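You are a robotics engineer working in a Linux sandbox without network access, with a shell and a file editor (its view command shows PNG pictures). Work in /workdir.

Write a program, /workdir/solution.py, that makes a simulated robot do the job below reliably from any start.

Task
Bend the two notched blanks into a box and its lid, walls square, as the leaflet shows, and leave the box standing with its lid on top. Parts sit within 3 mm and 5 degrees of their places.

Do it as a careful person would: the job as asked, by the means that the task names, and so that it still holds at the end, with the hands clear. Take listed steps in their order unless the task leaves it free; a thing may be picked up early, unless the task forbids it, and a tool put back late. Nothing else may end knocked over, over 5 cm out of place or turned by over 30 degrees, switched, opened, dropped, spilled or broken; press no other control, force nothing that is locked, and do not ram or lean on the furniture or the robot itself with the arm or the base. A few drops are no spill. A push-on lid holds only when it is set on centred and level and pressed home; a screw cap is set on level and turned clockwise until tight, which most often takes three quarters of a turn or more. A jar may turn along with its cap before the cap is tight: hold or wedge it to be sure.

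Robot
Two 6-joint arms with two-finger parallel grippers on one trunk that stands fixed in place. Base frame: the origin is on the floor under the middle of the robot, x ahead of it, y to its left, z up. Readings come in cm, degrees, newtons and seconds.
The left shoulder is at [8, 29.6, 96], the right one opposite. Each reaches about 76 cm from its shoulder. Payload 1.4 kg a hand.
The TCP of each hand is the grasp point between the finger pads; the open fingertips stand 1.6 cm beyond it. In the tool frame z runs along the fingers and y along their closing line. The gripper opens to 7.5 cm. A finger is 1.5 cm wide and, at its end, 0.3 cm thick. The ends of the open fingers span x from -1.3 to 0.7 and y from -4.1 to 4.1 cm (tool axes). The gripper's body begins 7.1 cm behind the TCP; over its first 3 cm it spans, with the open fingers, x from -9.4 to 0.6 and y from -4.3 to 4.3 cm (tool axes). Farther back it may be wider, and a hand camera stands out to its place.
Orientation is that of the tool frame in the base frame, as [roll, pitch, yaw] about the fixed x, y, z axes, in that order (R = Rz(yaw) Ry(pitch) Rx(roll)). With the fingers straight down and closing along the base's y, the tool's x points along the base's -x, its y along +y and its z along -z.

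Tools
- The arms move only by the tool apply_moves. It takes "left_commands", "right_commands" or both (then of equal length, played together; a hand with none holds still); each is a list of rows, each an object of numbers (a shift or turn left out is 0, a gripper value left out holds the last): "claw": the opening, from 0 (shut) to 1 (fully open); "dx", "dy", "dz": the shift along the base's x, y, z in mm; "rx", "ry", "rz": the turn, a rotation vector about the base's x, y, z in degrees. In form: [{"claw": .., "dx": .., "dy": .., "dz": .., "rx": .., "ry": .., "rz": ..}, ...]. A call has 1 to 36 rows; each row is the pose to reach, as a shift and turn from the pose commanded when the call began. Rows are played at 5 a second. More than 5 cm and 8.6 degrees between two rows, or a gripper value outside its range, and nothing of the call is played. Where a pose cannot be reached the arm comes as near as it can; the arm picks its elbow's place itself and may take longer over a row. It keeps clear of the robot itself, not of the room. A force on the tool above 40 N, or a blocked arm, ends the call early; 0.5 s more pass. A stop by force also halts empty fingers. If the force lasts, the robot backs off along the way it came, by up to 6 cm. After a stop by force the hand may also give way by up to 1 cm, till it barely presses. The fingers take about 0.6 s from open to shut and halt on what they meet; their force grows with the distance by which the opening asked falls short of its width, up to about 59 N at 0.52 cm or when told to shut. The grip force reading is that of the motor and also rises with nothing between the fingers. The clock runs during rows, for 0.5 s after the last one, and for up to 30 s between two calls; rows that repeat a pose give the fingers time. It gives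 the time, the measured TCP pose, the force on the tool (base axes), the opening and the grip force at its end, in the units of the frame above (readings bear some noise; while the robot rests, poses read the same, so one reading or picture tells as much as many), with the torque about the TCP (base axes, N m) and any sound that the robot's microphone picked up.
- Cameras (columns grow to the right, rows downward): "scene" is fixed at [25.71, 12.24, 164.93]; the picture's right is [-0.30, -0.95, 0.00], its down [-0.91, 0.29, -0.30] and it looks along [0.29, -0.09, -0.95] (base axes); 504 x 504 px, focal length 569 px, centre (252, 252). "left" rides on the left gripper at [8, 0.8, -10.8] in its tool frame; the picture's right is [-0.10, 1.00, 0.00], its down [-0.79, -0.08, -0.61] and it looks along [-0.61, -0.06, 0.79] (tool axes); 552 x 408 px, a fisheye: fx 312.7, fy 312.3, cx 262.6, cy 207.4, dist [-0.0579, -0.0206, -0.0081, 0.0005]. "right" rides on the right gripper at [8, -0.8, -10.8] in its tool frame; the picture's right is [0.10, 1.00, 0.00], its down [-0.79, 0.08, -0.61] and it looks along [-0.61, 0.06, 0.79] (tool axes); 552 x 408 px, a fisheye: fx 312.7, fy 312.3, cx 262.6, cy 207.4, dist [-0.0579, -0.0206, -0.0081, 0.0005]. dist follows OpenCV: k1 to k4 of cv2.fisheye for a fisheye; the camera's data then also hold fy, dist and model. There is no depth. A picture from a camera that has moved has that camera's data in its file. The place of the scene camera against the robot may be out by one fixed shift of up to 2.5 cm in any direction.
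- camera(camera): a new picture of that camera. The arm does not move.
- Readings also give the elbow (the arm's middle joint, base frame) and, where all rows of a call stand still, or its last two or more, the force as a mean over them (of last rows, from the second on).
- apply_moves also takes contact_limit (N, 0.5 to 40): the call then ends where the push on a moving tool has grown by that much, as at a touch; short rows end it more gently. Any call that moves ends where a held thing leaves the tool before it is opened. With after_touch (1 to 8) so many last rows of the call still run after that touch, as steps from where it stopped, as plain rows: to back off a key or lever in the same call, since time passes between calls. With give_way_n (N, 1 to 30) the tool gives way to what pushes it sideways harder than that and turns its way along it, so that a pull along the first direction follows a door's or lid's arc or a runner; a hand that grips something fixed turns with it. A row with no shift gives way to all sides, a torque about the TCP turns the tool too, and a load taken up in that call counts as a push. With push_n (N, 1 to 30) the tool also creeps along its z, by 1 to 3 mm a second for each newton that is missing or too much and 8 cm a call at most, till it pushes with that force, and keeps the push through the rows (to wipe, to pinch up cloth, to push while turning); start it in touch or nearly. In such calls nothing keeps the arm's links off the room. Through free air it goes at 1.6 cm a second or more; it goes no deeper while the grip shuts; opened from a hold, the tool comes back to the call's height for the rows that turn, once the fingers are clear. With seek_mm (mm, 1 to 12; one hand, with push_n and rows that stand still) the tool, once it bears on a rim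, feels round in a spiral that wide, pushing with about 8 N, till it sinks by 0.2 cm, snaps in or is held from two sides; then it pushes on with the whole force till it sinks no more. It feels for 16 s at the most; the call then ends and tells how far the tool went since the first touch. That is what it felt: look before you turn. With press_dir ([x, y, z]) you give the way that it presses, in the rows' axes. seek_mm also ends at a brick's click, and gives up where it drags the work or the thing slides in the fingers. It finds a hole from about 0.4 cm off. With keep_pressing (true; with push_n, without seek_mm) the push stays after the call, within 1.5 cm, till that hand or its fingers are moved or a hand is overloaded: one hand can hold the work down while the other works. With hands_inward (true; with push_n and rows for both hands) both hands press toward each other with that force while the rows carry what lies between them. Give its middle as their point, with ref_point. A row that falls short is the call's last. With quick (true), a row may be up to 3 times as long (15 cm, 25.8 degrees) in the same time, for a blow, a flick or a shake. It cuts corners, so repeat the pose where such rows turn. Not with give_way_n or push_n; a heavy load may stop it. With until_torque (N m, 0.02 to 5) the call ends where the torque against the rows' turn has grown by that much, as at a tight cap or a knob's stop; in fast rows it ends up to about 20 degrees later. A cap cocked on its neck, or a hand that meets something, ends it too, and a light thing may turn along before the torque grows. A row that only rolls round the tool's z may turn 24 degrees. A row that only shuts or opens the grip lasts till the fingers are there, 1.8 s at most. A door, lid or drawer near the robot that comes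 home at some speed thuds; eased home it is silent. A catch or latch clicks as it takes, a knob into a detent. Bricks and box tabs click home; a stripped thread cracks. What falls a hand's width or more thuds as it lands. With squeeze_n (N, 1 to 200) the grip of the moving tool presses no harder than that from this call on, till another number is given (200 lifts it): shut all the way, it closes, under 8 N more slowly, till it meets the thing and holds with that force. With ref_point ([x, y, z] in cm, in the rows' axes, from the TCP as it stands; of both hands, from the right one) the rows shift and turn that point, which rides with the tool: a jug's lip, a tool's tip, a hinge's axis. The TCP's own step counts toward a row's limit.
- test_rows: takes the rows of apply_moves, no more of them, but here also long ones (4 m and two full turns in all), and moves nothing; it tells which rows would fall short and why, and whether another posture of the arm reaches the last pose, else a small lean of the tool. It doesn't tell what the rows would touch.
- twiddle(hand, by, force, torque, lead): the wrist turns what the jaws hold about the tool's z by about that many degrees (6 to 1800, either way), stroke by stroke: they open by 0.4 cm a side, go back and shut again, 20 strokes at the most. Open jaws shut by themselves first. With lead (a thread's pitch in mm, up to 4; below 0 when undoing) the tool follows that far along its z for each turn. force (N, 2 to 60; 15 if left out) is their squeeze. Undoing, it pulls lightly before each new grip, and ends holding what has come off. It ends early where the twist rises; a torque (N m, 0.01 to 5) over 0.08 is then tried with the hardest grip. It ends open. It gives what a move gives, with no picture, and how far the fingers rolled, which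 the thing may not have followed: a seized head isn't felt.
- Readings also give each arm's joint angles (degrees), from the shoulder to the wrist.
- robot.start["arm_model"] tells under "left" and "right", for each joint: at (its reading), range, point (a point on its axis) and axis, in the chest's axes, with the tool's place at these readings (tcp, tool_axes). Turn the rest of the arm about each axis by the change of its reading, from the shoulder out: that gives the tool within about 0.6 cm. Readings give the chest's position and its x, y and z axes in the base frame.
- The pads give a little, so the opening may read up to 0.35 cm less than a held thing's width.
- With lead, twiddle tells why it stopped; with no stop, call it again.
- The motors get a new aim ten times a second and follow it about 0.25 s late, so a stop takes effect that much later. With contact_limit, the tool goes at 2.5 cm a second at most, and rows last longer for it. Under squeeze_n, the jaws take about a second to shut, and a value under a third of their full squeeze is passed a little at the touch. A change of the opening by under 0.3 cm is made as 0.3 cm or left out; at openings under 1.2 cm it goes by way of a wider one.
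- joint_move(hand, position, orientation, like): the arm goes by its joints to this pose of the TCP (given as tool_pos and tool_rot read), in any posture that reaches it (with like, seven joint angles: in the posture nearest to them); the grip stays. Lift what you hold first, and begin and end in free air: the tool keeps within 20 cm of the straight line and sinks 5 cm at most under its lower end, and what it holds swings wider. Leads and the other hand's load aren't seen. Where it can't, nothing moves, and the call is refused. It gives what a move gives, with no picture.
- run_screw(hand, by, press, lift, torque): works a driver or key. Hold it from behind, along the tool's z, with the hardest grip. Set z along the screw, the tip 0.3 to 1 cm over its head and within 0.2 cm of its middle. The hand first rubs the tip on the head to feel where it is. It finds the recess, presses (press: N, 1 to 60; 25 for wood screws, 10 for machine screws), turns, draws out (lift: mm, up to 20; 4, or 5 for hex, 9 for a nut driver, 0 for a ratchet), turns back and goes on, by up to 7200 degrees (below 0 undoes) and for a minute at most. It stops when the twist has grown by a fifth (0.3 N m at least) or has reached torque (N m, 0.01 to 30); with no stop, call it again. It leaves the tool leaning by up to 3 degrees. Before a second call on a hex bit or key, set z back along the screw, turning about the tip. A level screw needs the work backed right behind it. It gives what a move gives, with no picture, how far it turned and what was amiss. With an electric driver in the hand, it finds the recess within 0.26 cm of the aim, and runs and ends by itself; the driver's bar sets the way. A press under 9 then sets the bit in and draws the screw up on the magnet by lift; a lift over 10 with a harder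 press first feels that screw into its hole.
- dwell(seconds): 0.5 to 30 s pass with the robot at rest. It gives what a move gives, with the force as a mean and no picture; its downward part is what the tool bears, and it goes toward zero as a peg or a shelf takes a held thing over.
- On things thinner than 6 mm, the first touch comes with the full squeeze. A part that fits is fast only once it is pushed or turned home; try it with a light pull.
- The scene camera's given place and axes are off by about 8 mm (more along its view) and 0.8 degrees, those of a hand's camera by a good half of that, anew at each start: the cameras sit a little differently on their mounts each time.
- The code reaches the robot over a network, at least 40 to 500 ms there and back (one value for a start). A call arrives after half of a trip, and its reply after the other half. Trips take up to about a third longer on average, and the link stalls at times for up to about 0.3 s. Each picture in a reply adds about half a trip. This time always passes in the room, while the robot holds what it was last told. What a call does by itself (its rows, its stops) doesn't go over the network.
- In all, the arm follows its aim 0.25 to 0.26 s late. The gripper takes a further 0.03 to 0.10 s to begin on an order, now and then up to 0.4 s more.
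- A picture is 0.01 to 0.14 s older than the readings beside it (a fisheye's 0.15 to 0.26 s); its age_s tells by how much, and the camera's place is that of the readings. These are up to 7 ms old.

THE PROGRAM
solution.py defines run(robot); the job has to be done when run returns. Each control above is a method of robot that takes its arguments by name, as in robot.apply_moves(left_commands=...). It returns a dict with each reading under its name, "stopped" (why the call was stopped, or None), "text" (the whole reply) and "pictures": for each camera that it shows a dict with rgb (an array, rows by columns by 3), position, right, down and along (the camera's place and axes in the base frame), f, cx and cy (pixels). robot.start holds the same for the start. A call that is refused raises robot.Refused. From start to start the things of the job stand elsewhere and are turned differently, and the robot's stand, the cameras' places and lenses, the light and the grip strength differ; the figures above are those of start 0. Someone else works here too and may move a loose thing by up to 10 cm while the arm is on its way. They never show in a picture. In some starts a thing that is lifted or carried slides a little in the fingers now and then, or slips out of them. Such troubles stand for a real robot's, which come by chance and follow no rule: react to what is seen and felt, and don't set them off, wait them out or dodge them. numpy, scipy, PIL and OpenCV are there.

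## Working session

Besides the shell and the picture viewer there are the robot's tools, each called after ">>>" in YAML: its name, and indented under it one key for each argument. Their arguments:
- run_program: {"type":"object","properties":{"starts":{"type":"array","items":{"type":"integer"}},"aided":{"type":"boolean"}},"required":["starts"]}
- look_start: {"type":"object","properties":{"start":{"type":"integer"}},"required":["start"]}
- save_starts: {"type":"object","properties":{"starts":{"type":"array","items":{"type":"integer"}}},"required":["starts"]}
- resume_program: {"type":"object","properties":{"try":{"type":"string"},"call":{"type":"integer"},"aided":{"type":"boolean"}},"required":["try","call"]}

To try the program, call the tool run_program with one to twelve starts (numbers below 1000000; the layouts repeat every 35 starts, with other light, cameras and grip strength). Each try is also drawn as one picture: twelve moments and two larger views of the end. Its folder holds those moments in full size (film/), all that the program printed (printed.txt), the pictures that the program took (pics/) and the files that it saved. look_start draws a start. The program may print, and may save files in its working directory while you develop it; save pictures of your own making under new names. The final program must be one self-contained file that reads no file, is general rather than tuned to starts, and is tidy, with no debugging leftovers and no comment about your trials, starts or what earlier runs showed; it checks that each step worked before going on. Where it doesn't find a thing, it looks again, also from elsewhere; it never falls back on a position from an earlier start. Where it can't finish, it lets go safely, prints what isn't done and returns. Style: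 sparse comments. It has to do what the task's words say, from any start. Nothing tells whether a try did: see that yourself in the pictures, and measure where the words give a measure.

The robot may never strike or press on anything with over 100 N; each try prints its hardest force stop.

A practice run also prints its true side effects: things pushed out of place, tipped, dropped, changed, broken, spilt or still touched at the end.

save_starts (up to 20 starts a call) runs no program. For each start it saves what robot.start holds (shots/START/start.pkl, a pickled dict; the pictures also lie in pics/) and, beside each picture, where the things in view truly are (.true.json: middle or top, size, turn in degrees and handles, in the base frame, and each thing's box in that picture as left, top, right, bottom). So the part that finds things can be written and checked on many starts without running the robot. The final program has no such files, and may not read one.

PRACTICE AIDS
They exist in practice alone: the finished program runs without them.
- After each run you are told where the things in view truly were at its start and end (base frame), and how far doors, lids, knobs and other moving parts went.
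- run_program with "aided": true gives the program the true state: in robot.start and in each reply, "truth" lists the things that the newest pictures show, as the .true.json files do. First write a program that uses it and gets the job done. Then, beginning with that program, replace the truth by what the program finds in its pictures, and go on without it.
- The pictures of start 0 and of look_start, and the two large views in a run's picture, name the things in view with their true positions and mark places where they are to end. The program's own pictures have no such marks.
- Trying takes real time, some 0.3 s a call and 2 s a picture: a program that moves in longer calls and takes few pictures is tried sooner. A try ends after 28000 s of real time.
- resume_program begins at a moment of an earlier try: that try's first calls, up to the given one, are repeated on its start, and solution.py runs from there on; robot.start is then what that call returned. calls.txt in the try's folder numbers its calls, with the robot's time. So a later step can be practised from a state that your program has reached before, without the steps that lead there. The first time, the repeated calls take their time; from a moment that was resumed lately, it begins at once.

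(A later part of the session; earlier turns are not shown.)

```bash
cd /workdir; cat src/e_world.py
```

```text
# ---------------------------------------------------------------- what is where

JOINT_ERROR = vec(1.0, 1.4, 1.6, 3.0, 1.7, 2.7)
LOCAL_ERROR = vec(0.4, 0.4, 0.3, 0.1, 0.1, 0.13)


def hand_spheres(gap):
    """Centres and radii in the tool frame; the fingers come first."""
    rows = [(x, s * (gap / 2 + y), z, 0.05 * (1.5 - z)) for z in (1.5, 0.5, -0.7, -2, -3.8, -5.8) for s in (-1, 1)
            for x, y in np.linspace(*finger_corners(z), 3)]
    rows += [(x, y, -8.4, 2.0) for x in (-0.8, -4.4, -8.1) for y in (-3.3, 0, 3.3)]
    rows += [(-4.4, 0, z, 3.3) for z in (-11.5, -14.5, -17.5)]
    rows += [(1.5, 0, -12, 1.2), (4.5, 0, -12, 1.2), (8.7, 0, -11.7, 2.6)]
    return np.array(rows)[:, :3], np.array(rows)[:, 3]


FINGERS = slice(0, 36)


def arm_spheres(arm, q, gap, load=None):
    T, points, axes = arm.chain(q)
    centres, radii = hand_spheres(gap)
    if load is not None:
        centres, radii = np.vstack([centres, apply(load.seat, load.hull())]), np.r_[radii, np.full(64, 0.5)]
    shoulder, elbow, wrist, motor = (points[..., i, :] for i in (1, 2, 3, 4))
    links = [motor, motor + 2.2 * unit(motor - apply(T, (-4.4, 0, -16.7))), wrist, (motor + wrist) / 2]
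    links += [wrist + t * (elbow - wrist) for t in (0.2, 0.4, 0.6, 0.8, 1)] + [(shoulder + elbow) / 2]
    return np.concatenate([apply(T, centres), np.stack(links, -2)], -2), np.r_[radii, 3.6, 3.6, 4.3, 3.6, 3.8, 3.8, 3.8, 4, 5, 4.5]


def apart(a, b):
    """The least distance between two sets of spheres, for each set in the stack `a`."""
    d = cdist(a[0].reshape(-1, 3), b[0]).reshape(a[0].shape[:-1] + (-1,))
    return (d - a[1][:, None] - b[1]).min((-1, -2))


def distance(P, solids):
    d = np.full(P.shape[:-1], 99.0)
    for T, half in solids:
        q = np.abs((P - T[:3, 3]) @ T[:3, :3]) - half
        d = np.minimum(d, norm(np.maximum(q, 0)) + np.minimum(q.max(-1), 0))
    return d


def sheet_solids(tray, but=None):
    return [(frame(c, np.stack([unit(a), unit(b), unit(np.cross(a, b))], 1)), vec(norm(a), norm(b), SHEET / 2))
            for i, (c, a, b) in enumerate(placed(tray.pose, tray.plates(tray.angles))) if i - 1 != but]


def block_solid(tray):
    return tray.block @ shift(z=-tray.block_height / 2 - 0.05), vec(tray.reach[0] - 0.1, tray.reach[1] - 0.1, tray.block_height / 2)


class World:
    """The parts' poses and the arms' errors, kept by one Kalman filter."""

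    def __init__(self, rig):
        self.rig, self.rng = rig, np.random.default_rng(1)
        self.box, self.lid = self.trays = Tray("box", 14.0, 5.4, 3.6, 4.4), Tray("lid", 14.4, 5.8, 2.2, 3.0)
        self.slot = {rig.left: 0, rig.right: 12, self.box: 24, self.lid: 34}
        self.spread = np.diag(np.r_[JOINT_ERROR, LOCAL_ERROR, JOINT_ERROR, LOCAL_ERROR, np.ones(20)] ** 2)
        for tray in self.trays:
            self.forget(self.part(tray, 6, 4), 0.1)
        self.baulk = self.bare = None

    @property
    def known(self):
        return [tray for tray in self.trays if tray.seat is not None]

    @property
    def bench(self):
        return np.mean([tray.block[2, 3] - tray.block_height - SHEET / 2 for tray in self.known] or [76])

    @property
    def covered(self):
        """Whether the lid lies over the box."""
        both = len(self.known) == 2 and self.lid.holder is None and self.box.holder is None
        return both and norm((self.lid.pose - self.box.pose)[:2, 3]) < 2

    def load(self, arm):
        return next((tray for tray in self.trays if tray.holder is arm), None)

    def part(self, tray, first=0, count=10):
        return np.arange(count) + self.slot[tray] + first

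    def forget(self, i, doubt):
        self.spread[i, :] = self.spread[:, i] = 0
        self.spread[i, i] = np.square(doubt)

    def loosen(self, tray, tilt=0.0, yaw=0.0, xy=0.0, z=0.0):
        i = self.part(tray, 0, 6)
        self.spread[i, i] += vec(tilt, tilt, yaw, xy, xy, z) ** 2

    def place(self, tray, T, tilt, yaw, xy, z):
        tray.pose = T
        self.forget(self.part(tray, 0, 6), vec(tilt, tilt, yaw, xy, xy, z))

    def hand_over(self, tray, arm):
        """From now on the tray rides in this hand, or with None rests where it is."""
        T = tray.pose
        tray.vacated, tray.holder = tray.block, arm
        self.place(tray, T, 2, 2, 0.5, 0.5)
        for flap in LONG:
            self.swing(tray, flap, 90, 1)

    def swing(self, tray, flap, angle, doubt):
        tray.angles[flap] = np.clip(angle, 0, 92)
        self.forget(self.part(tray, 6 + flap, 1), doubt)

    def unsettle(self, arm, fresh=False):
        """Under a changing load the joints' play shifts the hand unread."""
        i = self.part(arm, 6, 6)
        if fresh:
            arm.local = np.zeros(6)
            self.forget(i, LOCAL_ERROR)
        else:
            self.spread[i, i] += vec(0.7, 0.7, 0.7, 0.3, 0.3, 0.3) ** 2

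    def flap_doubt(self, tray):
        return np.sqrt(np.diag(self.spread)[self.part(tray, 6, 4)])

    def picture(self, camera):
        return View(self.rig.robot.camera(camera=camera)["pictures"][camera])

    def view(self, arm):
        """A new picture of this hand's camera, posed in the true frame, with the robot masked out."""
        view = self.picture(arm.side)
        arm.reading = view.pose @ inv(arm.given_mount)
        d, i = between(arm.seen_at, arm.reading), self.part(arm, 6, 6)
        lasting = np.exp(-norm(d[3:]) / 12 - norm(d[:3]) / 35)
        arm.seen_at, arm.local = arm.reading, arm.local * lasting
        self.spread[i, :] *= lasting
        self.spread[:, i] *= lasting
        self.spread[i, i] += (1 - lasting ** 2) * LOCAL_ERROR ** 2
        view.pose = arm.pose @ arm.mount
        view.hide([apply(inv(arm.mount), P) for P in gripper_pieces(arm.gap)], 3)
        other = self.rig.other(arm)
        centres, radii = arm_spheres(other, other.joints, other.gap)
        balls = centres[FINGERS.stop:, None] + radii[FINGERS.stop:, None, None] * unit(cuboid((-1, 1), (-1, 1), (-1, 1)))
        view.hide([apply(inv(view.pose), P) for P in [apply(other.pose, P) for P in gripper_pieces(other.gap)] + list(balls)], 6)
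        return view

    def screens(self, tray):
        """Whatever else may hide this tray's edges."""
        plates = [p for other in self.known for p in placed(other.block, other.block_plates())]
        return plates + [p for other in self.known if other is not tray for p in placed(other.pose, other.plates(other.angles))]

    def relative(self, arm, tray):
        """How the filter's state changes the tray as this arm's hand sees it."""
        H, origin = np.zeros((10, len(self.spread))), tray.pose[:3, 3]
        H[:, self.part(tray)] = np.eye(10)
        for each, sign in [(arm, -1)] + [(tray.holder, 1)] * (tray.holder is not None):
            T, points, axes = each.chain(each.joints)
            points, axes = np.vstack([points] + [T[:3, 3]] * 3), np.vstack([axes, np.eye(3)])
            H[:6, self.part(each, 0, 9)] += sign * np.c_[axes, np.radians(np.cross(axes, origin - points))].T
            H[3:6, self.part(each, 9, 3)] += sign * np.eye(3)
        return H

    def doubt(self, arm, tray):
        H = self.relative(arm, tray)
        return float(np.sqrt(np.trace((H @ self.spread @ H.T)[3:6, 3:6])))

    def match(self, arm, view, tray):
        """The best fit of the tray's edges to this view, within the doubt about its pose."""
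        view.pose = arm.pose @ arm.mount
        H, others = self.relative(arm, tray), self.screens(tray)
        S = H @ self.spread @ H.T + 1e-6 * np.eye(10)
        fits = [fit_tray(view, tray, S, others, x) for x in [np.zeros(10)] + rough_fits(view, tray, S, others)]
        if self.flap_doubt(tray).max() > 4:
            x = swung_flaps(view, tray, max(fits).change, self.flap_doubt(tray), others)
            fits.append(fit_tray(view, tray, S, others, x, (3, 2, 2, 1.5)))
        return max(fits), H, S

    def observe(self, arm, view, tray, least=0.0):
        """Corrects the state by the tray's edges in this view; tells whether they were found."""
        fit, H, S = self.match(arm, view, tray)
        keep(side=arm.side, name=tray.name, cam=view.pose, T=tray.pose, angles=tray.angles, S=S, x=fit.change, others=self.screens(tray), share=fit.share, count=fit.count, hidden=cv2.imencode('.png', view.clear_to)[1])  # dev
        note('  see', arm.side[0], tray.name, int(100 * fit.share), fit.count, 'chi', round(fit.change @ inv(S) @ fit.change), fit.change[:6].round(1).tolist(), (tray.angles + fit.change[6:]).round().astype(int).tolist())  # dev
        if fit.share < max(least, 0.6 if tray.folded else 0.72) or fit.count < 40 or fit.change @ inv(S) @ fit.change > 80:
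            return False
        gain = self.spread @ H.T @ inv(S)
        self.spread = self.spread - gain @ (S - inv(inv(S) + fit.information)) @ gain.T
        self.spread = (self.spread + self.spread.T) / 2
        d = gain @ fit.change
        for each in self.known:
            each.pose, each.angles = nudge(each.pose, d[self.part(each)]), each.angles + d[self.part(each, 6, 4)]
        for each in self.rig.arms:
            each.offsets, each.local = each.offsets + d[self.part(each, 0, 6)], each.local + d[self.part(each, 6, 6)]
        return True

    def look(self, arm, tray):
        return self.observe(arm, self.view(arm), tray)

    def choose(self, arm, view, tray, poses, doubts, least, merit=0.0):
        """Puts the tray at the one of these poses that fits the view best, if that fits well."""
        before, merits = (tray.seat, self.spread.copy()), []
        for T in poses:
            self.place(tray, T, *doubts)
            fit = self.match(arm, view, tray)[0]
            merits.append(fit.merit * (fit.share >= least))
        if max(merits, default=0) > max(merit, 0):
            self.place(tray, poses[np.argmax(merits)], *doubts)
            if self.observe(arm, view, tray, least):
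                return True
        tray.seat, self.spread = before
        return False

    def is_bare_block(self, view, T):
        """Whether this outline is that of an emptied block, which is warmer in colour than tin."""
        if all(tray.vacated is None or norm((tray.vacated - T)[:2, 3]) > 3 for tray in self.trays):
            return False
        top, around = (np.median(sample(view.warmth, view.project(apply(T, cuboid((-x, x), (-y, y), (z, z))))))
                       for x, y, z in ((5, 1.5, 0), (16, 12, self.bench - T[2, 3])))
        return around - top < 0.22

    def find(self, arm, view, tray):
        """Searches the whole view for the tray; tells whether it is there."""
        view.pose, bench = arm.pose @ arm.mount, self.bench
        if tray.vacated is None:
            poses = search(view, tray, bench + tray.block_height)
        else:
            tops = search(view, tray, bench + tray.wall) + search(view, tray, bench + tray.block_height + 1)
            sides = [tray.rim_up] if tray.side_known else [False, True]
            poses = [T @ tray.face(side) for T in tops if not self.is_bare_block(view, T) for side in sides]
            edgewise = Tray(tray.name, 2 * tray.reach[FAR], tray.wall, 2 * tray.reach[LEFT], 0)
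            edgewise.angles = tray.angles
            poses += [T @ way @ shift(0, -tray.wall / 2, -tray.reach[LEFT]) @ turn(x=90)
                      for T in search(view, edgewise, bench + edgewise.wall) for way in BOTH_WAYS]
        if tray.seat is not None:
            poses = [T @ BOTH_WAYS[int(T[:3, 0] @ tray.pose[:3, 0] < 0 and tray.vacated is None)] for T in poses]
            poses = [T for T in poses if norm((T - tray.pose)[:2, 3]) < (16 if tray.vacated is None else 45)]
        if tray is self.box and self.lid.seat is not None and self.lid.holder is None:
            poses = [T for T in poses if norm((T - self.lid.pose)[:2, 3]) > 3]
        return self.choose(arm, view, tray, poses, (0.2 if tray.vacated is None else 8, 4, 2, 2), 0.78)

    def find_baulk(self, views):
        """The front foot of the dark timber behind the blanks; tells whether it was seen."""
        x, yaw, y = np.meshgrid(np.arange(40, 80, 0.25), np.arange(-10, 10.1, 1), np.arange(-22, 30, 1.0), indexing="ij")
        x, scores = x - y * np.tan(np.radians(yaw)), []
        for view in views:
            u = [view.project(np.stack([x + dx, y, 0 * y + self.bench], -1)) for dx in (-0.7, 0.7, 4)]
            before, foot, face = (sample(np.log(view.grey + 10), v) for v in u)
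            seen = np.all([view.shows(v) for v in u], 0)
            scores.append((np.clip(before - np.maximum(foot, face), 0, 1) * seen).sum(-1) / (seen.sum(-1) + 6))
        k = np.unravel_index(np.sum(scores, 0).argmax(), x.shape[:2])
        note('baulk', np.array([s[k] for s in scores]), float(x[k][22]), float(yaw[k][0]))  # dev
        if max(score[k] for score in scores) > 0.25:
            self.baulk = shift(x[k][22] - 0.5, 0, self.bench) @ turn(z=yaw[k][0])
        return self.baulk is not None

    def find_room(self, views):
        """A map of how far each place on the bench is from anything that doesn't look like bare bench."""
        P = np.stack(np.meshgrid(np.arange(10, 70, 0.5), np.arange(-40, 50, 0.5), [self.bench], indexing="ij"), -1)[:, :, 0]
        off = distance(P, [block_solid(tray) for tray in self.known])
        bare = (off < 4) | (self.bare is not None and self.bare > 0)
        for view in views:
            u = view.project(P)
            seen = view.shows(u)
            around = seen & (off > 3) & (off < 9)
            if around.sum() > 200:
                light, warmth = np.log(sample(view.grey, u) + 10), sample(view.warmth, u)
                bare |= seen & (np.abs(light - np.median(light[around])) < 0.28) & (np.abs(warmth - np.median(warmth[around])) < 0.13)
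        bare = cv2.medianBlur(bare.astype("u1"), 3)
        self.bare = cv2.distanceTransform(np.pad(bare[1:-1, 1:-1], 1), cv2.DIST_L2, 5) / 2

    def bareness(self, P):
        return sample(self.bare, (P[..., 1::-1] - (-40, 10)) * 2, 1, 0)

    def margin(self, P):
        """How far these points are from anything else on the bench."""
        return np.minimum(self.bareness(P), distance(P, self.solids([tray for tray in self.known if tray.holder])))

    def solids(self, but=()):
        fixed = []
        if self.baulk is not None:
            fixed += [(self.baulk @ shift(15, 0, 4.5), vec(15, 70, 4.5)),
                      (self.baulk @ shift(1.6, 0, 9) @ turn(y=16) @ shift(10, 0, 15), vec(10, 70, 15))]
        for tray in self.known:
            fixed += [block_solid(tray)] * (tray not in but or tray.vacated is not None) + sheet_solids(tray) * (tray not in but)
        return fixed

    def room(self, spheres, touched=None, carried=None):
        """The free distance around an arm; its fingers may be at the `touched` tray."""
        P, radii = spheres
        d = np.minimum(distance(P, self.solids((touched, carried))), P[..., 2] - self.bench - np.where(radii > 1, 1.0, -0.8))
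        if touched is not None and touched.holder is None:
            body = P[..., FINGERS.stop:, :]
            d[..., FINGERS.stop:] = np.minimum(d[..., FINGERS.stop:], distance(body, sheet_solids(touched) + [block_solid(touched)]))
        return (d - radii).min(-1)
```

```bash
cd /workdir; cat src/f_plan.py
```

```text
# ---------------------------------------------------------------- planning

FINGER_SKIN = np.array([(x, s * y, z) for z in np.r_[1.56:0:-0.25, -0.3:-3.6:-0.4] for s in (-1, 1)
                        for x, y in np.linspace(*finger_corners(z), int(3.2 - 1.1 * min(z, 1)))])
PUSHED_TO = (90, 62, 90, 62)  # the jaws finish the long walls
Touch = namedtuple("Touch", "angle lever hold stray")


class Push:
    """One or many fingertip strokes on a flap. A row of `form` holds the tool's lean about x and y, its yaw,
    how far it turns with the flap, and the touching point's place from the hinge and along it."""

    def __init__(self, tray, flap, form):
        self.tray, self.flap, self.form = tray, flap, form
        self.bias, self.reached = np.zeros(3), tray.angles[flap]
        x, y, yaw, self.follow, self.radius, self.along = form.T
        self.R = (turn(x, y) @ turn(z=yaw) @ DOWN)[..., :3, :3]
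        ends = FINGER_SKIN[FINGER_SKIN[:, 2] > TIP]
        low = np.exp(-self.axes(30)[2] @ self.turned(30) @ (ends - TIP_MIDDLE).T / 0.15)
        self.tip = low @ ends / low.sum(-1, keepdims=True)

    def axes(self, angle):
        way, face = (v[self.flap] for v in self.tray.axes(np.full(4, angle)))
        return np.stack([way, HINGE[self.flap % 2], face])

    def turned(self, angle):
        return rot(HINGE[self.flap] * (self.follow * angle)[..., None]) @ self.R

    def touch(self, r, u, h, tilt=5, slack=0.2):
        """From the fingers' points in the flap's axes: the lowest height over the flap; the lever of that touch,
        should the hand tilt so far toward the hinge; and how far the fingers can slide before they slip off."""
        wall, span = self.tray.wall, self.tray.span[self.flap]
        h = np.where((r > -0.15) & (r < wall + 0.1) & (np.abs(u) < span + 0.1), h, 9)
        lever = np.take_along_axis(r, (h + np.radians(tilt) * r).argmin(-1)[..., None], -1)[..., 0]
        hold = np.where(h < h.min(-1, keepdims=True) + slack, np.minimum(wall - r, span - np.abs(u)), -1).max(-1)
        return h.min(-1), np.maximum(lever, 0.3 * wall), hold

    def contact(self, angle, tilt=5):
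        r, u, h = np.moveaxis(self.axes(angle) @ self.turned(angle) @ (FINGER_SKIN.T - self.tip[..., None]), -2, 0)
        return self.touch(r + self.radius[..., None], u + self.along[..., None], h, tilt)

    def pose(self, angle, off=0 * UP):
        place = np.stack([self.radius, self.along, SHEET / 2 - self.contact(angle)[0]], -1) + off
        tip = self.tray.reach[self.flap] * OUTWARD[self.flap] + place @ self.axes(angle)
        return self.tray.pose @ frame(tip, self.turned(angle)) @ frame(-self.tip)

    def normal(self, angle):
        return self.tray.pose[:3, :3] @ self.axes(min(angle, 90))[2]

    def needed(self, angle):
        return self.force_at(self.contact(angle)[1])

    def force_at(self, lever):
        return self.tray.torque[self.flap] / lever

    def progress(self, T):
        """The flap's angle under a tool at T, its lever and foothold, and how far the tip has strayed."""
        P = apply(inv(self.tray.pose) @ T, np.vstack([FINGER_SKIN, self.tip])) - self.tray.reach[self.flap] * OUTWARD[self.flap]
        polar = P @ OUTWARD[self.flap] - 1j * P[:, 2]
        on = (abs(polar) > 0.45 * self.tray.wall) & (abs(polar) < self.tray.wall + 0.2) & (abs(P @ HINGE[self.flap]) < self.tray.span[self.flap] + 0.2)
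        angle = max(np.degrees(np.angle(polar[on]).max(initial=-1)), self.reached - 5)
        r, u, h = self.axes(angle) @ P.T
        height, lever, hold = self.touch(r, u, h, slack=0.33)
        return Touch(angle, lever, hold if height < 0.4 else -1, vec(r[-1] - self.radius, u[-1] - self.along, 0))


def rate_pushes(world, arm, push):
    """The cost of each stroke, and the arm's spheres along it."""
    tray, flap = push.tray, push.flap
    others, costs, bodies = sheet_solids(tray, flap) + [block_solid(tray)], [], []
    for angle in np.linspace(0, PUSHED_TO[flap], 3):
        T, force, axes = push.pose(angle), np.minimum(push.needed(angle), 60), push.axes(angle) @ tray.pose[:3, :3].T
        q, room = arm.solve(T)
        lead, K = arm.yielding(q, -force[:, None] * axes[2]), axes @ arm.stiffness(q) @ axes.T
        room = np.minimum(room, np.minimum(q + lead - arm.limits[:, 0], arm.limits[:, 1] - q - lead).min(-1))
        spheres = arm_spheres(arm, q, 0)
        cost = (norm(lead) / 22) ** 2 + 4 * lack(room - 2, 10) + 6 * lack(world.room(spheres, tray) - 0.3, 1.8)
        cost += 2 * lack(distance(spheres[0][:, 6:FINGERS.stop], others).min(1) + 0.1, 0.5)
        cost += (K[:, :2, 2] / K[:, 2:, 2]) ** 2 @ vec(3, 1.5) * (1.3 - angle / 90)  # a wrong force makes the tip slide
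        cost += sum(0.4 * (tray.wall / push.contact(angle, tilt)[1]) ** 2 for tilt in (0, 8, 16))
        costs.append(cost + (force / 17) ** 2 + 12 * lack(push.contact(angle)[2], 0.35 + 0.2 * tray.wall))
        bodies.append(spheres[0])
    cost = (np.max(costs, 0) + np.mean(costs, 0)) / 2 + 0.3 * (push.along / 3) ** 2
    return cost, np.stack(bodies, 1), spheres[1]


def plan_pushes(world, arm, tray, flap):
    """Good strokes for each of five places along the flap, by random search and refinement."""
    rng, count = world.rng, 8000
    lean = 68 * rng.random(count) ** 0.6 * np.exp(2j * np.pi * rng.random(count))
    places = np.linspace(-1, 1, 5) * min(tray.span[flap] - 1.3, 4.5)
    forms = np.c_[lean.real, lean.imag, rng.uniform(-180, 180, count), rng.uniform(-0.1, 0.8, count),
                  tray.wall - rng.uniform(0.3, 1, count), rng.choice(places, count)]
    kept = []
    for scale in (1, 0.6, 0.3):
        push = Push(tray, flap, forms)
        forms = forms[np.min([arm.solve(push.pose(a))[1] for a in (0, PUSHED_TO[flap])], 0) > 1]
        if len(forms):
            cost, bodies, radii = rate_pushes(world, arm, Push(tray, flap, forms))
            best = [k for place in places for k in [k for k in np.argsort(cost) if forms[k, 5] == place][:16]]
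            kept += [(cost[k], forms[k], bodies[k], radii) for k in best]
            forms = np.repeat(forms[best], 15, 0)
            forms = forms + scale * vec(7, 7, 14, 0.12, 0.12, 0) * rng.standard_normal(forms.shape)
    return sorted(kept, key=lambda row: row[0])


def plan_fold(world, tray, flaps):
    """A stroke for each hand, on opposite flaps and in line, so that the two hold the blank for each other."""
    best, (left, right) = (60,), world.rig.arms
    for a, b in (flaps, flaps[::-1]):
        theirs = plan_pushes(world, right, tray, b)
        for cost, form, body, radii in plan_pushes(world, left, tray, a):
            some = [row for row in theirs if row[1][5] == form[5] and cost + row[0] < best[0]]
            if some:
                bodies = np.stack([row[2] for row in some])
                free = np.min([apart((bodies[:, k], radii), (body[k], radii)) for k in range(3)], 0)
                total = cost + np.array([row[0] for row in some]) + 5 * lack(free - 0.6, 2.5)
                if total.min() < best[0]:
                    best = (total.min(), {left: Push(tray, a, form), right: Push(tray, b, some[total.argmin()][1])})
                    why = (float(cost), float(some[total.argmin()][0]), float(free[total.argmin()]))  # dev
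    if len(best) == 1:
        raise Trouble(f"no clear way to bend the walls of the {tray.name}")
    note('plan', tray.name, np.array(why).round(1), *[f"{p.flap} {p.form.round(1).tolist()} N {p.needed(0):.0f}/{p.needed(PUSHED_TO[p.flap]):.0f} m {max([m for m in range(-12, 32, 2) if p.contact(PUSHED_TO[p.flap], m)[1] > 0.6 * tray.wall], default=-99)}" for p in best[1].values()])  # dev
    return best[1]


def rate_poses(world, arm, T, touched, limit=40):
    """The cost of poses of the open hand, by the joints' room and the arm's distance from things."""
    q, room = arm.solve(T)
    cost = 4 * lack(room - 2, 20)
    some = cost < limit
    cost[some] += 6 * lack(world.room(arm_spheres(arm, q[some], 7.5), touched) - 0.3, 1.8)
    return cost


def grips_on(tray, from_rim, depth, places=(-1, 0, 1), most_lean=40):
    """Grips across the long walls, in the tray's frame, and what each costs by itself."""
    x, lean, way = (v.ravel() for v in np.meshgrid(places, np.arange(-most_lean, most_lean + 1, 8), (0, 180)))
    grips = tray.face(from_rim) @ shift(x, 0, -depth) @ turn(y=lean) @ turn(z=way) @ DOWN @ frame(-TIP_MIDDLE)
    return grips, (lean / 35) ** 2 + (x / 4) ** 2


def rate_visits(world, arm, tray, poses, grips):
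    """The cost of coming down to each grip at each pose of the tray."""
    T = np.reshape(poses, (-1, 1, 4, 4)) @ grips
    return np.maximum(rate_poses(world, arm, T, tray), 4 * lack(arm.solve(shift(z=tray.wall + 2.5) @ T)[1] - 2, 20))


def cheapest(costs, what):
    if not np.size(costs) or np.min(costs) > 30:
        raise Trouble(f"no clear way to {what}")
    note('  cheapest', what, float(np.min(costs)))  # dev
    return np.unravel_index(np.argmin(costs), np.shape(costs))


def plan_visit(world, tray, grips, cost):
    """The empty hand and the one of these grips that are easiest."""
    costs = [cost + rate_visits(world, arm, tray, tray.pose, grips)[0] + 99 * (world.load(arm) is not None) for arm in world.rig.arms]
    i, k = cheapest(costs, f"reach the {tray.name}")
    return world.rig.arms[i], grips[k]


def plan_slewing(world, tray):
    """How to turn a block crosswise, or back home once its blank is folded: the hand, its grip, and a move sideways,
    a turn and another move sideways. Moved lengthwise, the blank would leave its block behind."""
    headings = vec(heading(tray.home)) if tray.folded else np.arange(70, 111, 10.0)
    turns = (np.r_[headings, headings + 180] - heading(tray.pose) + 180) % 360 - 180
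    before, by, after = (v.reshape(-1, 1) for v in np.meshgrid(np.arange(-6, 6.1, 1.5), turns[abs(turns) < 125], np.arange(-6, 6.1, 1.5)))
    part = np.arange(-1, 8) / 6
    ways = tray.pose @ shift(y=before * (part >= 0)) @ turn(z=by * np.clip(part, 0, 1)) @ shift(y=after * (part > 1))
    (x, y), goals, others = tray.reach[:2], ways[:, -1], world.solids([tray])
    foot = cuboid((-x, x), (-y, y), (-tray.block_height,) * 2)[::4]
    outline = np.vstack([tray.points(tray.angles)[::12], tray.hull()[::2], foot])
    cost = 6 * lack(distance(apply(ways[:, 1:], outline), others).min((1, 2)) - 0.2, 1.3)
    cost += 3 * lack(world.bareness(apply(goals, foot)), 2).mean(1) + ((before / 5) ** 2 + (after / 5) ** 2 + (by / 100) ** 2)[:, 0]
    if tray.folded:
        cost += (norm((goals - tray.home)[:, :2, 3]) / 2) ** 2
    else:
        hands = np.vstack([cuboid((s * (x + 1), s * (x + 3.5 + out)), (-y, y), (z, z))[::4]
                           for s in (-1, 1) for out, z in ((0, -tray.wall), (3, 1.5))])
        cost += 5 * lack(distance(apply(goals, hands), others).min(1) + 0.5, 3) + 4 * lack(world.bareness(apply(goals, hands)), 1.5).mean(1)
        cost += ((abs(heading(tray.pose) + by[:, 0]) - 90) / 22) ** 2
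    some = np.argsort(cost)[:150]
    grips, grip_cost = grips_on(tray, False, tray.grip_depth, (0,))
    costs = [cost[some, None] + grip_cost + 99 * (world.load(arm) is not None)
             + rate_visits(world, arm, tray, ways[some][:, [0, 1, 4, 7, 8]], grips).reshape(len(some), 5, -1).max(1) for arm in world.rig.arms]
    i, j, k = cheapest(costs, f"turn the block of the {tray.name}")
    note('slew', world.rig.arms[i].side, tray.name, float(before[some[j], 0]), float(by[some[j], 0]), float(after[some[j], 0]), float(cost[some[j]]))  # dev
    return world.rig.arms[i], grips[k], (shift(y=before[some[j], 0]), turn(z=by[some[j], 0]), shift(y=after[some[j], 0]))


def plan_tipping(world, tray):
    """For a tray on its side: the hand, its grip from floor to rim, and the tray's pose when leant over."""
    up = np.sign(tray.pose[2, 1])
    top, foot = shift(0, vec(up, -up) * tray.reach[LEFT], -tray.wall / 2)
    grips, cost = grips_on(tray, False, tray.grip_depth)
    grips = top @ turn(x=-90 * up) @ grips
    leant = shift(z=0.4 * tray.wall + 0.6) @ tray.pose @ foot @ turn(x=vec(-58, 58)) @ inv(foot)
    landing = apply(leant @ top, cuboid((-6, 6), (0, 2 * up), (0, 0))) * (1, 1, 0) + UP * world.bench
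    free = np.minimum(world.bareness(landing) + 1, distance(landing, world.solids([tray])))
    cost = cost + 8 * lack(np.maximum(free, 0), 3).max(-1)[:, None]
    costs = [cost + rate_visits(world, arm, tray, tray.pose, grips) + rate_poses(world, arm, leant[:, None] @ grips, tray)
             + 99 * (world.load(arm) is not None) for arm in world.rig.arms]
    i, j, k = cheapest(costs, f"tip the {tray.name} over")
    return world.rig.arms[i], grips[k], leant[j]


def standing(world, tray, rim_up):
    return shift(z=world.bench + SHEET / 2 + (0 if rim_up else tray.wall)) @ turn(x=180 * rim_up)


def rate_carrying(world, tray, goals):
    """The cost, by arm, goal and grip, of moving the tray with the same side up; and the grips."""
    if tray.holder is not None:
        grips = inv(tray.seat)[None]
        return [rate_visits(world, arm, tray, goals, grips) + 99 * (arm is not tray.holder) for arm in world.rig.arms], grips
    grips, cost = grips_on(tray, tray.rim_up, tray.grip_depth)
    return [cost + rate_visits(world, arm, tray, tray.pose, grips) + rate_visits(world, arm, tray, goals, grips) for arm in world.rig.arms], grips


def free_spots(world, tray, rim_up):
    """Poses in which the tray could stand on the bench, with their costs."""
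    x, y, yaw = (v.ravel() for v in np.meshgrid(np.arange(22, 60, 2.0), np.arange(-20, 42, 2.0), np.arange(-90, 90, 15)))
    spots = shift(x, y) @ turn(z=yaw) @ standing(world, tray, rim_up)
    cost = 6 * lack(world.margin(apply(spots, tray.hull()[::4])).min(-1) - 1.5, 5) + ((x - 38) / 25) ** 2 + ((y - 8) / 25) ** 2
    chosen = []
    for k in np.argsort(cost)[:3000]:
        if cost[k] < 8 and len(chosen) < 40 and all(np.hypot(x[k] - x[j], y[k] - y[j]) + abs(yaw[k] - yaw[j]) / 8 > 5 for j in chosen):
            chosen.append(k)
    return np.concatenate([spots[chosen], spots[chosen] @ turn(z=180)]), np.tile(cost[chosen], 2)


def plan_carrying(world, tray):
    """The hand, its grip, and a spot to stand the tray on, the same side up."""
    spots, cost = free_spots(world, tray, tray.rim_up)
    costs, grips = rate_carrying(world, tray, spots)
    i, j, k = cheapest(np.array(costs) + cost[:, None], f"set the {tray.name} down")
    return world.rig.arms[i], grips[k], spots[j]


def lid_seat(box_pose, box):
    return box_pose @ turn(x=180) @ shift(z=box.wall + SHEET / 2)


# The lid's way onto the box: its roll, pitch and yaw, and its low corner's offset and depth below the rim.
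APPROACH = ((12, 5, 1.5, 1, 6.5, -3), (12, 5, 1.5, 1.5, 3.5, -1.6), (12, 5, 1.5, 0.5, 0.5, -0.8))
ENTRY = ((12, 5, 1.5, 0.5, 0.5, 0.65), (12, 5, 1.5, -0.6, 0.4, 0.65), (12, 0, 1, -0.9, 0.2, 0.7), (12, 0, 0, -1, -0.6, 0.7),
         (0, 0, 0, -1, -1.1, 0.9))


def lid_way(lid, grip, side):
    """Those poses, from the lid's seat, with the low corner at the camera's end of the lid."""
    end = np.sign(apply(grip, (8, 0, -10.8))[0])
    corner = vec(end * lid.reach[FAR], side * lid.reach[LEFT], -lid.wall)
    roll, pitch, yaw, x, y, depth = np.array(APPROACH + ENTRY).T
    return shift(corner[0] + end * x, corner[1] + side * y, -depth) @ turn(-side * roll, end * pitch, -end * side * yaw) @ frame(-corner)


def rate_covering(world, box_poses):
    """The cost of putting the lid on, by arm, side of its low corner, pose of the box and grip; and the grips."""
    seats = lid_seat(box_poses, world.box)
    costs, grips = rate_carrying(world, world.lid, seats)
    ways = np.array([[lid_way(world.lid, grip, side)[[0, 2, -1]] @ grip for grip in grips] for side in (-1, 1)])
    hands = seats[:, None, None] @ ways[:, None]
    return np.array([cost + 4 * lack(arm.solve(hands)[1].min(-1) - 2, 15) for arm, cost in zip(world.rig.arms, costs)]), grips


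def plan_covering(world):
    """The hand, its grip on the lid, the way round that the lid goes on, and its poses on the way."""
    costs, grips = rate_covering(world, world.box.pose @ BOTH_WAYS)
    i, side, way, k = cheapest(costs, "carry the lid to the box")
    return world.rig.arms[i], grips[k], BOTH_WAYS[way], lid_way(world.lid, grips[k], 2 * side - 1)


def plan_turn(world, tray):
    """How one hand passes the tray to the other, which sets it down the other way up: the giver, its grip,
    the tray's pose at the meeting, the taker's grip, and the spot."""
    from_rim = tray.rim_up
    spots, spot_cost = free_spots(world, tray, not from_rim)
    if tray is world.box and len(spots):
        covering = rate_covering(world, spots)[0].min((0, 1, 3))
        spot_cost = spot_cost + np.tile(np.minimum(covering.reshape(2, -1).min(0), 10), 2)
    cheapest(spot_cost, f"set the {tray.name} down")
    gives, give_cost = grips_on(tray, from_rim, tray.grip_depth) if tray.holder is None else (inv(tray.seat)[None], np.zeros(1))
    takes, take_cost = grips_on(tray, not from_rim, tray.grip_depth, np.arange(-5, 5.1))
    rng, plans, costs = world.rng, [], []
    for giver in [tray.holder] if tray.holder else world.rig.arms:
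        taker = world.rig.other(giver)
        picking = give_cost + (0 if tray.holder else rate_visits(world, giver, tray, tray.pose, gives)[0])
        setting = take_cost + spot_cost[:, None] + rate_visits(world, taker, tray, spots, takes)
        g, t = (rng.choice(len(c), 60000, p=np.exp(c.min() - c) / np.exp(c.min() - c).sum()) for c in (picking / 1.5, setting.min(0) / 1.5))
        meet = frame(rng.uniform((26, -10, world.bench + 9), (46, 20, world.bench + 24), (60000, 3)), Rotation.random(60000, rng).as_matrix())
        for scale in (1, 0.5, 0.25):
            poses = meet @ gives[g], meet @ takes[t], meet @ takes[t] @ shift(z=-6)
            cost = picking[g] + setting.min(0)[t] + (meet[:, 2, 3] - world.bench) / 8
            cost += 2 * lack(np.maximum(world.margin(meet[:, :3, 3] * (1, 1, 0) + UP * world.bench), 0), 8)
            cost += sum(4 * lack(arm.solve(T)[1] - 2, 25) for arm, T in zip((giver, taker, taker), poses))
            some = np.argsort(cost)[:400]
            mine, theirs = (arm_spheres(arm, arm.solve(T[some])[0], 7.5) for arm, T in zip((giver, taker), poses))
            gap = np.array([apart((a, mine[1]), (b, theirs[1])) for a, b in zip(mine[0], theirs[0])])
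            cost = cost[some] + 8 * lack(gap - 0.8, 1.8) + sum(4 * lack(world.room(s, carried=tray) - 1, 3) for s in (mine, theirs))
            best = some[np.argsort(cost)[:40]]
            plans.append((giver, gives[g[best[0]]], meet[best[0]], takes[t[best[0]]], spots[setting[:, t[best[0]]].argmin()]))
            costs.append(cost.min())
            g, t = np.repeat(g[best], 60), np.repeat(t[best], 60)
            meet = nudge(np.repeat(meet[best], 60, 0), scale * vec(12, 12, 12, 3, 3, 3) * rng.standard_normal((2400, 6)))
    return plans[cheapest(costs, f"turn the {tray.name} over")[0]]
```

```bash
cd /workdir; sed -n 1,300p src/g_job.py
```

```text
# ---------------------------------------------------------------- the job

OUTLOOKS = ((35, 17, 93, 0), (38, 14, 90, 25), (33, 24, 95, 30), (40, 20, 95, -20), (29, 15, 92, -10), (36, 28, 91, -35))
GENTLE, FIRM = 14, 24  # newtons of grip; more than gentle bends the tall walls in, unless the block backs them
DRAG = 1.8  # newtons that slide a block, for each cm of its height


class Job:
    def __init__(self, robot):
        self.rig = Rig(robot)
        self.world = World(self.rig)
        self.left, self.right = self.rig.arms
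        self.box, self.lid = self.world.trays
        self.troubles = Trouble, robot.Refused

    def rest_pose(self, arm):
        return shift(30, arm.sign * 36, 95) @ turn(y=-12) @ DOWN

    def travel(self, arm, T, gap=None):
        """Moves through free air to T, by the shortest of a few routes that keeps clear."""
        world, other = self.world, self.rig.other(arm)
        theirs, start, width = arm_spheres(other, other.joints, other.gap), arm.pose, max(arm.gap, gap or 0)
        load = world.load(arm)
        if arm.solve(T)[1] < 0:
            raise Trouble(f"the {arm.side} hand cannot reach")

        def raised(T, height):
            back = unit(vec(*arm.points[0][:2], 0) - T[:3, 3] * vec(1, 1, 0))
            poses = [shift(*(UP * height + back * height * part)) @ T for part in (0.3, 0.7, 1.2)]
            return next((P for P in poses if arm.solve(P)[1] > 4), poses[0])

        def joints(stops):
            qs = [arm.solve(P)[0] for P in [start] + stops]
            return np.vstack([np.linspace(a, b, int(np.abs(b - a).max() / 4) + 3)[1:] for a, b in zip(qs, qs[1:])])

        rest, best = self.rest_pose(arm), None
        routes = [[T]] + [[raised(start, a), raised(T, b), T] for a, b in ((2, 2), (5, 2), (2, 5), (5, 5), (9, 9))]
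        routes += [[raised(start, h), rest, raised(T, h), T] for h in (3, 7)]
        for k, stops in enumerate(routes):
            q = joints(stops)
            spheres = arm_spheres(arm, q, width, load)
            free = np.minimum(world.room(spheres, carried=load), apart(spheres, theirs))
            ends = np.minimum(free[0] + 0.3 * norm(spheres[0][:, 0] - spheres[0][0, 0]), free[-1] + 0.3 * norm(spheres[0][:, 0] - spheres[0][-1, 0]))
            cost = 0.1 * k + 10 * np.maximum(np.minimum(ends - 0.2, 2.2) - free, 0).max() + 100 * (min(arm.solve(P)[1] for P in stops) < 1)
            if best is None or cost < best[0]:
                best = (cost, q, k, free.min())
        if best[0] > 3: note('  travel', arm.side, float(best[0]), best[2], float(best[3]))  # dev
        done = self.rig.move({arm: arm.aims(arm.chain(best[1])[0])}, gap=gap)
        if done and arm.adrift:
            arm.anchor()
        self.check_grip(arm)
        if not done:
            raise Trouble(f"the {arm.side} arm was stopped on its way")

    def park(self, *arms):
        for arm in arms:
            if arm.adrift or norm(between(arm.pose, self.rest_pose(arm))) > 6:
                self.travel(arm, self.rest_pose(arm))

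    def calibrate(self):
        """Finds each hand camera's true place on its gripper from the fingers in its picture."""
        mounts = {arm: [] for arm in self.rig.arms}
        for x, y, z, lean in ((33, 28, 93, 10), (36, 24, 89, 10), (31, 20, 88, 20), (39, 30, 88, 0), (34, 33, 88, 15)):
            todo = [arm for arm in mounts if len(mounts[arm]) < 2]
            if not todo:
                break
            self.rig.move({arm: [shift(x, arm.sign * y, z) @ turn(y=-lean) @ DOWN] for arm in todo}, step=3, gap=7.5)
            for arm in todo:
                view = self.world.picture(arm.side)
                arm.given_mount = inv(arm.reading) @ view.pose
                mount = find_mount(view, arm.given_mount, arm.gap)
                if mount is not None:
                    mounts[arm].append(between(arm.given_mount, mount))
        for arm, found in mounts.items():
            if not found:
                raise Trouble(f"the {arm.side} camera does not see its fingers")
            note('mount', *found)  # dev
            arm.mount = nudge(arm.given_mount, np.mean(found, 0))

    def survey(self):
        """Looks over the bench with the empty hands until each part that lies there has been seen twice."""
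        world, taken = self.world, []
        arms = [arm for arm in self.rig.arms if world.load(arm) is None]
        seen = {tray: 0 for tray in world.trays if tray.holder is None}
        for k, (x, y, z, yaw) in enumerate(OUTLOOKS):
            for arm in arms:
                inward = 0 if len(arms) == 2 else 12
                self.travel(arm, shift(x, 4 + arm.sign * (y - inward), z) @ turn(z=-arm.sign * yaw) @ turn(y=-12) @ DOWN, 0)
            views = {arm: world.view(arm) for arm in arms}
            for tray in seen:
                if tray.seat is not None and not k:
                    world.loosen(tray, yaw=2, xy=0.5)
                if k == 2 and not seen[tray] and tray.vacated is None and tray.angles.max() > 10:
                    for flap, angle in enumerate(tray.angles):
                        world.swing(tray, flap, angle, 20)
                for arm in arms[::1 if tray is self.box else -1]:
                    if tray is self.box and world.covered:
                        world.observe(arm, views[arm], tray, 0.75)
                        seen[tray] = 2 * (seen[self.lid] > 0)
                    elif tray.seat is not None and world.observe(arm, views[arm], tray, 0.7):
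                        seen[tray] += 1
                    elif seen[tray] < 2 and (k or tray.seat is None) and world.find(arm, views[arm], tray):
                        seen[tray] = 1
            for arm in arms:
                views[arm].pose = arm.pose @ arm.mount
            taken += views.values()
            if k and min(seen.values(), default=2) >= 2 and (world.baulk is not None or world.find_baulk(taken)):
                return world.find_room(taken)
        raise Trouble("not found: " + (" and ".join(tray.name for tray in seen if seen[tray] < 2) or "the timber behind the blanks"))

    def hover(self, tray, poses_of, gap=0.0, away=UP):
        """Brings the hands to just short of the poses that `poses_of` gives for the tray, and looks."""
        world, missed = self.world, 0
        for _ in range(5):
            goals = {arm: frame(away * min(1.2 + 2 * world.doubt(arm, tray), 5)) @ T for arm, T in poses_of().items()}
            for arm, T in goals.items():
                self.travel(arm, T, gap)
            ahead = {arm: between(arm.pose, T)[3:] for arm, T in poses_of().items()}
            world.loosen(tray, yaw=0.3, xy=0.05)
            if not any([world.look(arm, tray) for arm in goals]):
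                missed += 1
                world.loosen(tray, yaw=3, xy=0.6)
                if missed == 2:
                    break
            elif all(norm(between(arm.pose, T)[3:] - ahead[arm]) < 0.4 for arm, T in poses_of().items()):
                return
        raise Trouble(f"lost sight of the {tray.name}")

    def press(self, pushes, angles, forces, rows=3):
        """Aims each fingertip at its flap's angle, with a force that leans a little toward the hinge."""
        return self.rig.move({arm: [arm.aims(push.pose(angles[arm], push.bias), -forces[arm] * push.normal(angles[arm] + 5), push.tip)]
                              for arm, push in pushes.items()}, rows=rows)

    def follow(self, tray, pushes):
        """Looks while the hands press, and tells how each one touches its flap."""
        world = self.world
        world.loosen(tray, yaw=0.5, xy=0.1)
        for arm, push in pushes.items():
            world.swing(tray, push.flap, push.progress(arm.pose).angle, 8)
            world.unsettle(arm)
        for arm in pushes:
            world.look(arm, tray)
        touches = {arm: push.progress(arm.pose) for arm, push in pushes.items()}
        for arm, t in touches.items(): note('   ', arm.side[0], 'at', float(t.angle), 'r', float(t.lever), 'hold', float(t.hold), t.stray[:2].round(1), 'F', (pushes[arm].axes(t.angle) @ (arm.force @ tray.pose[:3, :3])).round(), '|', told(tray) if arm is self.right else tray.angles.round())  # dev
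        return touches

    def stroke(self, tray, pushes):
        """Bends two flaps on in steps, as long as both fingertips stay in place. Tells whether they got there."""
        angle = {arm: tray.angles[push.flap] for arm, push in pushes.items()}
        force = {arm: min(0.7 * push.needed(angle[arm]), 20) for arm, push in pushes.items()}
        goal, slipped, done = dict(angle), [], False
        for arm, push in pushes.items():
            push.bias, push.reached = push.bias / 2, angle[arm]
            arm.slide(push.pose(angle[arm], 0.4 * UP))
            arm.settle(push.pose(angle[arm], 0.4 * UP))
        self.rig.move({arm: [arm.aims(push.pose(angle[arm], -0.25 * UP))] for arm, push in pushes.items()}, rows=3)
        for step in range(20):
            if not self.press(pushes, goal, force, rows=3 if step else 5):
                break
            touches, strayed, stride = self.follow(tray, pushes), False, 14
            for arm, push in pushes.items():
                touch, normal = touches[arm], push.normal(touches[arm].angle)
                felt, needed = arm.force @ normal, push.force_at(touch.lever)
                slipped += [arm] * int(touch.hold < 0)
                strayed |= touch.hold < 0.2 or needed > min(1.6 * push.needed(touch.angle), 36) or felt > 35
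                push.bias = np.clip(push.bias - 0.6 * np.clip(touch.stray - np.clip(touch.stray, -0.08, 0.08), -0.6, 0.6), -1, 1)
                more = np.clip(0.5 * np.radians(goal[arm] - touch.angle) * touch.lever * (normal @ arm.stiffness(arm.joints) @ normal), -3, 3)
                if not step or touch.angle < min(angle[arm] + 3, goal[arm] - 5):
                    more, stride = max(more, 2, 0.2 * force[arm] * (not step)), 9
                force[arm] += min(more, 1.5 * needed + 3 - felt, 33 - felt)
                angle[arm] = touch.angle
                if felt > 0.7 * needed:
                    push.reached = max(push.reached, touch.angle)
            behind = [angle[arm] for arm, push in pushes.items() if angle[arm] < min(PUSHED_TO[push.flap] - 5, 74)]
            done = not behind and not slipped
            if done or strayed:
                break
            goal = {arm: max(min(min(behind) + stride, PUSHED_TO[push.flap] + 2), angle[arm]) for arm, push in pushes.items()}
        home = done and all(push.flap in ENDS for push in pushes.values())
        if home:
            self.press_home(pushes, force, touches)
            angle = {arm: touch.angle for arm, touch in self.follow(tray, pushes).items()}
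            done = home = min(angle.values()) > 83
        self.let_up(pushes, angle, slipped)
        for arm, push in pushes.items():
            self.world.swing(tray, push.flap, *((91, 2.5) if home else (angle[arm], 20 if slipped else 7)))
            self.world.unsettle(arm, fresh=True)
        self.world.loosen(tray, yaw=2, xy=0.4)
        return done

    def let_up(self, pushes, angles, slipped):
        """Takes the fingers off the flaps; one that has slipped off backs out along itself, so as not to lift the blank."""
        paths = {}
        for arm, push in pushes.items():
            off, up = (-arm.pose[:3, 2],) * 2 if arm in slipped else (push.normal(angles[arm]), UP)
            paths[arm] = arm.aims(frame([0 * UP, 0.7 * off, 0.7 * off + 0.8 * push.tray.wall * up]) @ arm.pose)
        self.rig.move(paths, rows=4)

    def press_home(self, pushes, force, touches):
        """Presses both end walls against the block, with more than the force that bends them."""
        wanted = {arm: min(1.2 * push.force_at(touches[arm].lever) + 4, 21) for arm, push in pushes.items()}
        self.press(pushes, dict.fromkeys(pushes, 90), force, rows=4)
        for _ in range(7):
            short = {arm: wanted[arm] - arm.force @ push.normal(90) for arm, push in pushes.items()}
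            note('    home', [round(float(v)) for v in wanted.values()], [round(float(v)) for v in short.values()], told(pushes[self.left].tray))  # dev
            extra = {arm: arm.yielding(arm.joints, -np.clip(short[arm] + 1, 0, 3) * push.normal(93), push.tip) for arm, push in pushes.items()}
            if max(short.values()) < 0.5 or not self.rig.move({arm: [arm.chain(arm.solve(arm.aim)[0] + extra[arm])[0]] for arm in pushes}, rows=2):
                break

    def fold(self, tray, flaps):
        for strokes in range(6):
            if strokes % 3 == 0:
                pushes = plan_fold(self.world, tray, flaps)
                self.park(*pushes)
            self.hover(tray, lambda: {arm: push.pose(tray.angles[push.flap]) for arm, push in pushes.items()})
            done = self.stroke(tray, pushes)
            note('  bent', done, told(tray), tray.angles.round(), *[p.bias[:2] for p in pushes.values()])  # dev
            if done:
                return
        raise Trouble(f"the walls of the {tray.name} did not bend")

    def straddle(self, arm, tray, grip):
        """Brings the open jaws over the tray."""
        axis = 1 + np.abs(grip[1:3, 2]).argmax()
        away = -np.sign(grip[axis, 2]) * tray.pose[:3, axis]
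        self.hover(tray, lambda: {arm: frame(away * tray.grip_depth) @ tray.pose @ grip}, 7.5, away)
        before = frame(away * (tray.grip_depth + 0.5)) @ tray.pose @ grip
        arm.slide(before)
        arm.settle(before)
        if not arm.slide(tray.pose @ grip, 0.6) or between(arm.pose, tray.pose @ grip)[3:] @ away < -0.8:
            arm.slide(before)
            raise Trouble(f"the fingers met the {tray.name}")
        arm.settle(tray.pose @ grip, 0.12, 1)

    def withdraw(self, arm, tray):
        """Opens the jaws and backs out past the tray's walls."""
        arm.jaws(7.5)
        way = tray.pose[:3, 2]
        arm.slide(frame(-np.sign(way @ arm.pose[:3, 2]) * way * (tray.wall + 1.5)) @ arm.pose)

    def squeeze(self, tray):
        """Presses the long walls square between the jaws. Both fingers have to meet their walls at once,
        and bear down on them while they slant, or the blank rolls off its block."""
        world, slants = self.world, np.radians(np.clip(tray.angles[LONG], 45, 90))
        depths = np.arange(0.5, min(tray.wall, 3), 0.05)
        out = np.minimum(depths[:, None] / np.tan(slants), tray.wall * np.cos(slants))
        k = np.flatnonzero(out.sum(1) < 7.4 - 2 * tray.reach[LEFT])[-1]
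        arm, grip = plan_visit(world, tray, *grips_on(tray, False, depths[-1] - 0.3, np.arange(-5, 5.1), 24))
        grip = shift(0, (out[k, 0] - out[k, 1]) / 2, -apply(grip, FINGER_SKIN)[:, 2].min() - depths[k] + 0.2) @ grip
        lead = shift(y=0.25 * np.sign(out[k, 0] - out[k, 1]) * (tray.angles[LONG].max() > 84), z=-min(1.3, depths[-1] - depths[k] + 0.4))
        self.park(self.rig.other(arm))
        self.straddle(arm, tray, grip)
        self.rig.move({arm: [tray.pose @ lead @ inv(tray.pose) @ arm.aim]}, rows=3)
        note('  bear', float(depths[k]), out[k], arm.force, told(tray))  # dev
        arm.jaws(0)
        square = abs(arm.gap - 2 * tray.reach[LEFT]) < 0.16
        note('  squeezed', round(100 * arm.gap), self.rig.state[arm.side + '_finger_force'], arm.force, told(tray))  # dev
        self.withdraw(arm, tray)
        world.loosen(tray, yaw=2, xy=0.3)
        for flap in LONG:
            world.swing(tray, flap, *((90, 2) if square else (tray.angles[flap] + 10, 15)))
        world.look(arm, tray)
        if not square:
            self.survey()
        return square

    def slew(self, tray):
        """Takes blank and block between the jaws and turns them on the bench."""
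        arm, grip, moves = plan_slewing(self.world, tray)
        self.park(self.rig.other(arm))
        self.clasp(arm, tray, grip, FIRM)
        held = inv(tray.pose) @ arm.pose
        for move in moves:
            if not np.allclose(move, np.eye(4)):
                goal, drag = tray.pose @ move, DRAG * tray.block_height * np.sign(move[1, 3]) * tray.pose[:3, 1]
                self.rig.move({arm: arm.aims(line(arm.pose, goal @ held, 0.6), drag)})
                reached = inv(goal) @ arm.pose @ inv(held)
                tray.pose = goal @ shift(y=reached[1, 3]) @ turn(z=heading(reached))
                arm.slide(tray.pose @ held)
                arm.settle(tray.pose @ held, 0.1, 2)
                note('  slewed', between(np.eye(4), reached), arm.force, arm.gap, tray.pose[:2, 3], told(tray))  # dev
        self.withdraw(arm, tray)
        self.world.loosen(tray, yaw=4, xy=0.5, z=0.1)
        if not self.world.look(arm, tray):
            self.survey()
        note('  slewn', tray.pose[:3, 3], heading(tray.pose), told(tray))  # dev

    # ---- carrying

    def check_grip(self, arm):
        """Notices a tray that has slipped out, or has turned in the fingers; that one is laid down."""
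        tray = self.world.load(arm)
        if tray is None or arm.gap > 2 * tray.reach[LEFT] - 0.8:
            return
        self.world.hand_over(tray, None)
        tray.side_known = False
        if arm.gap > 1:
            self.lay_down(arm, tray)
```

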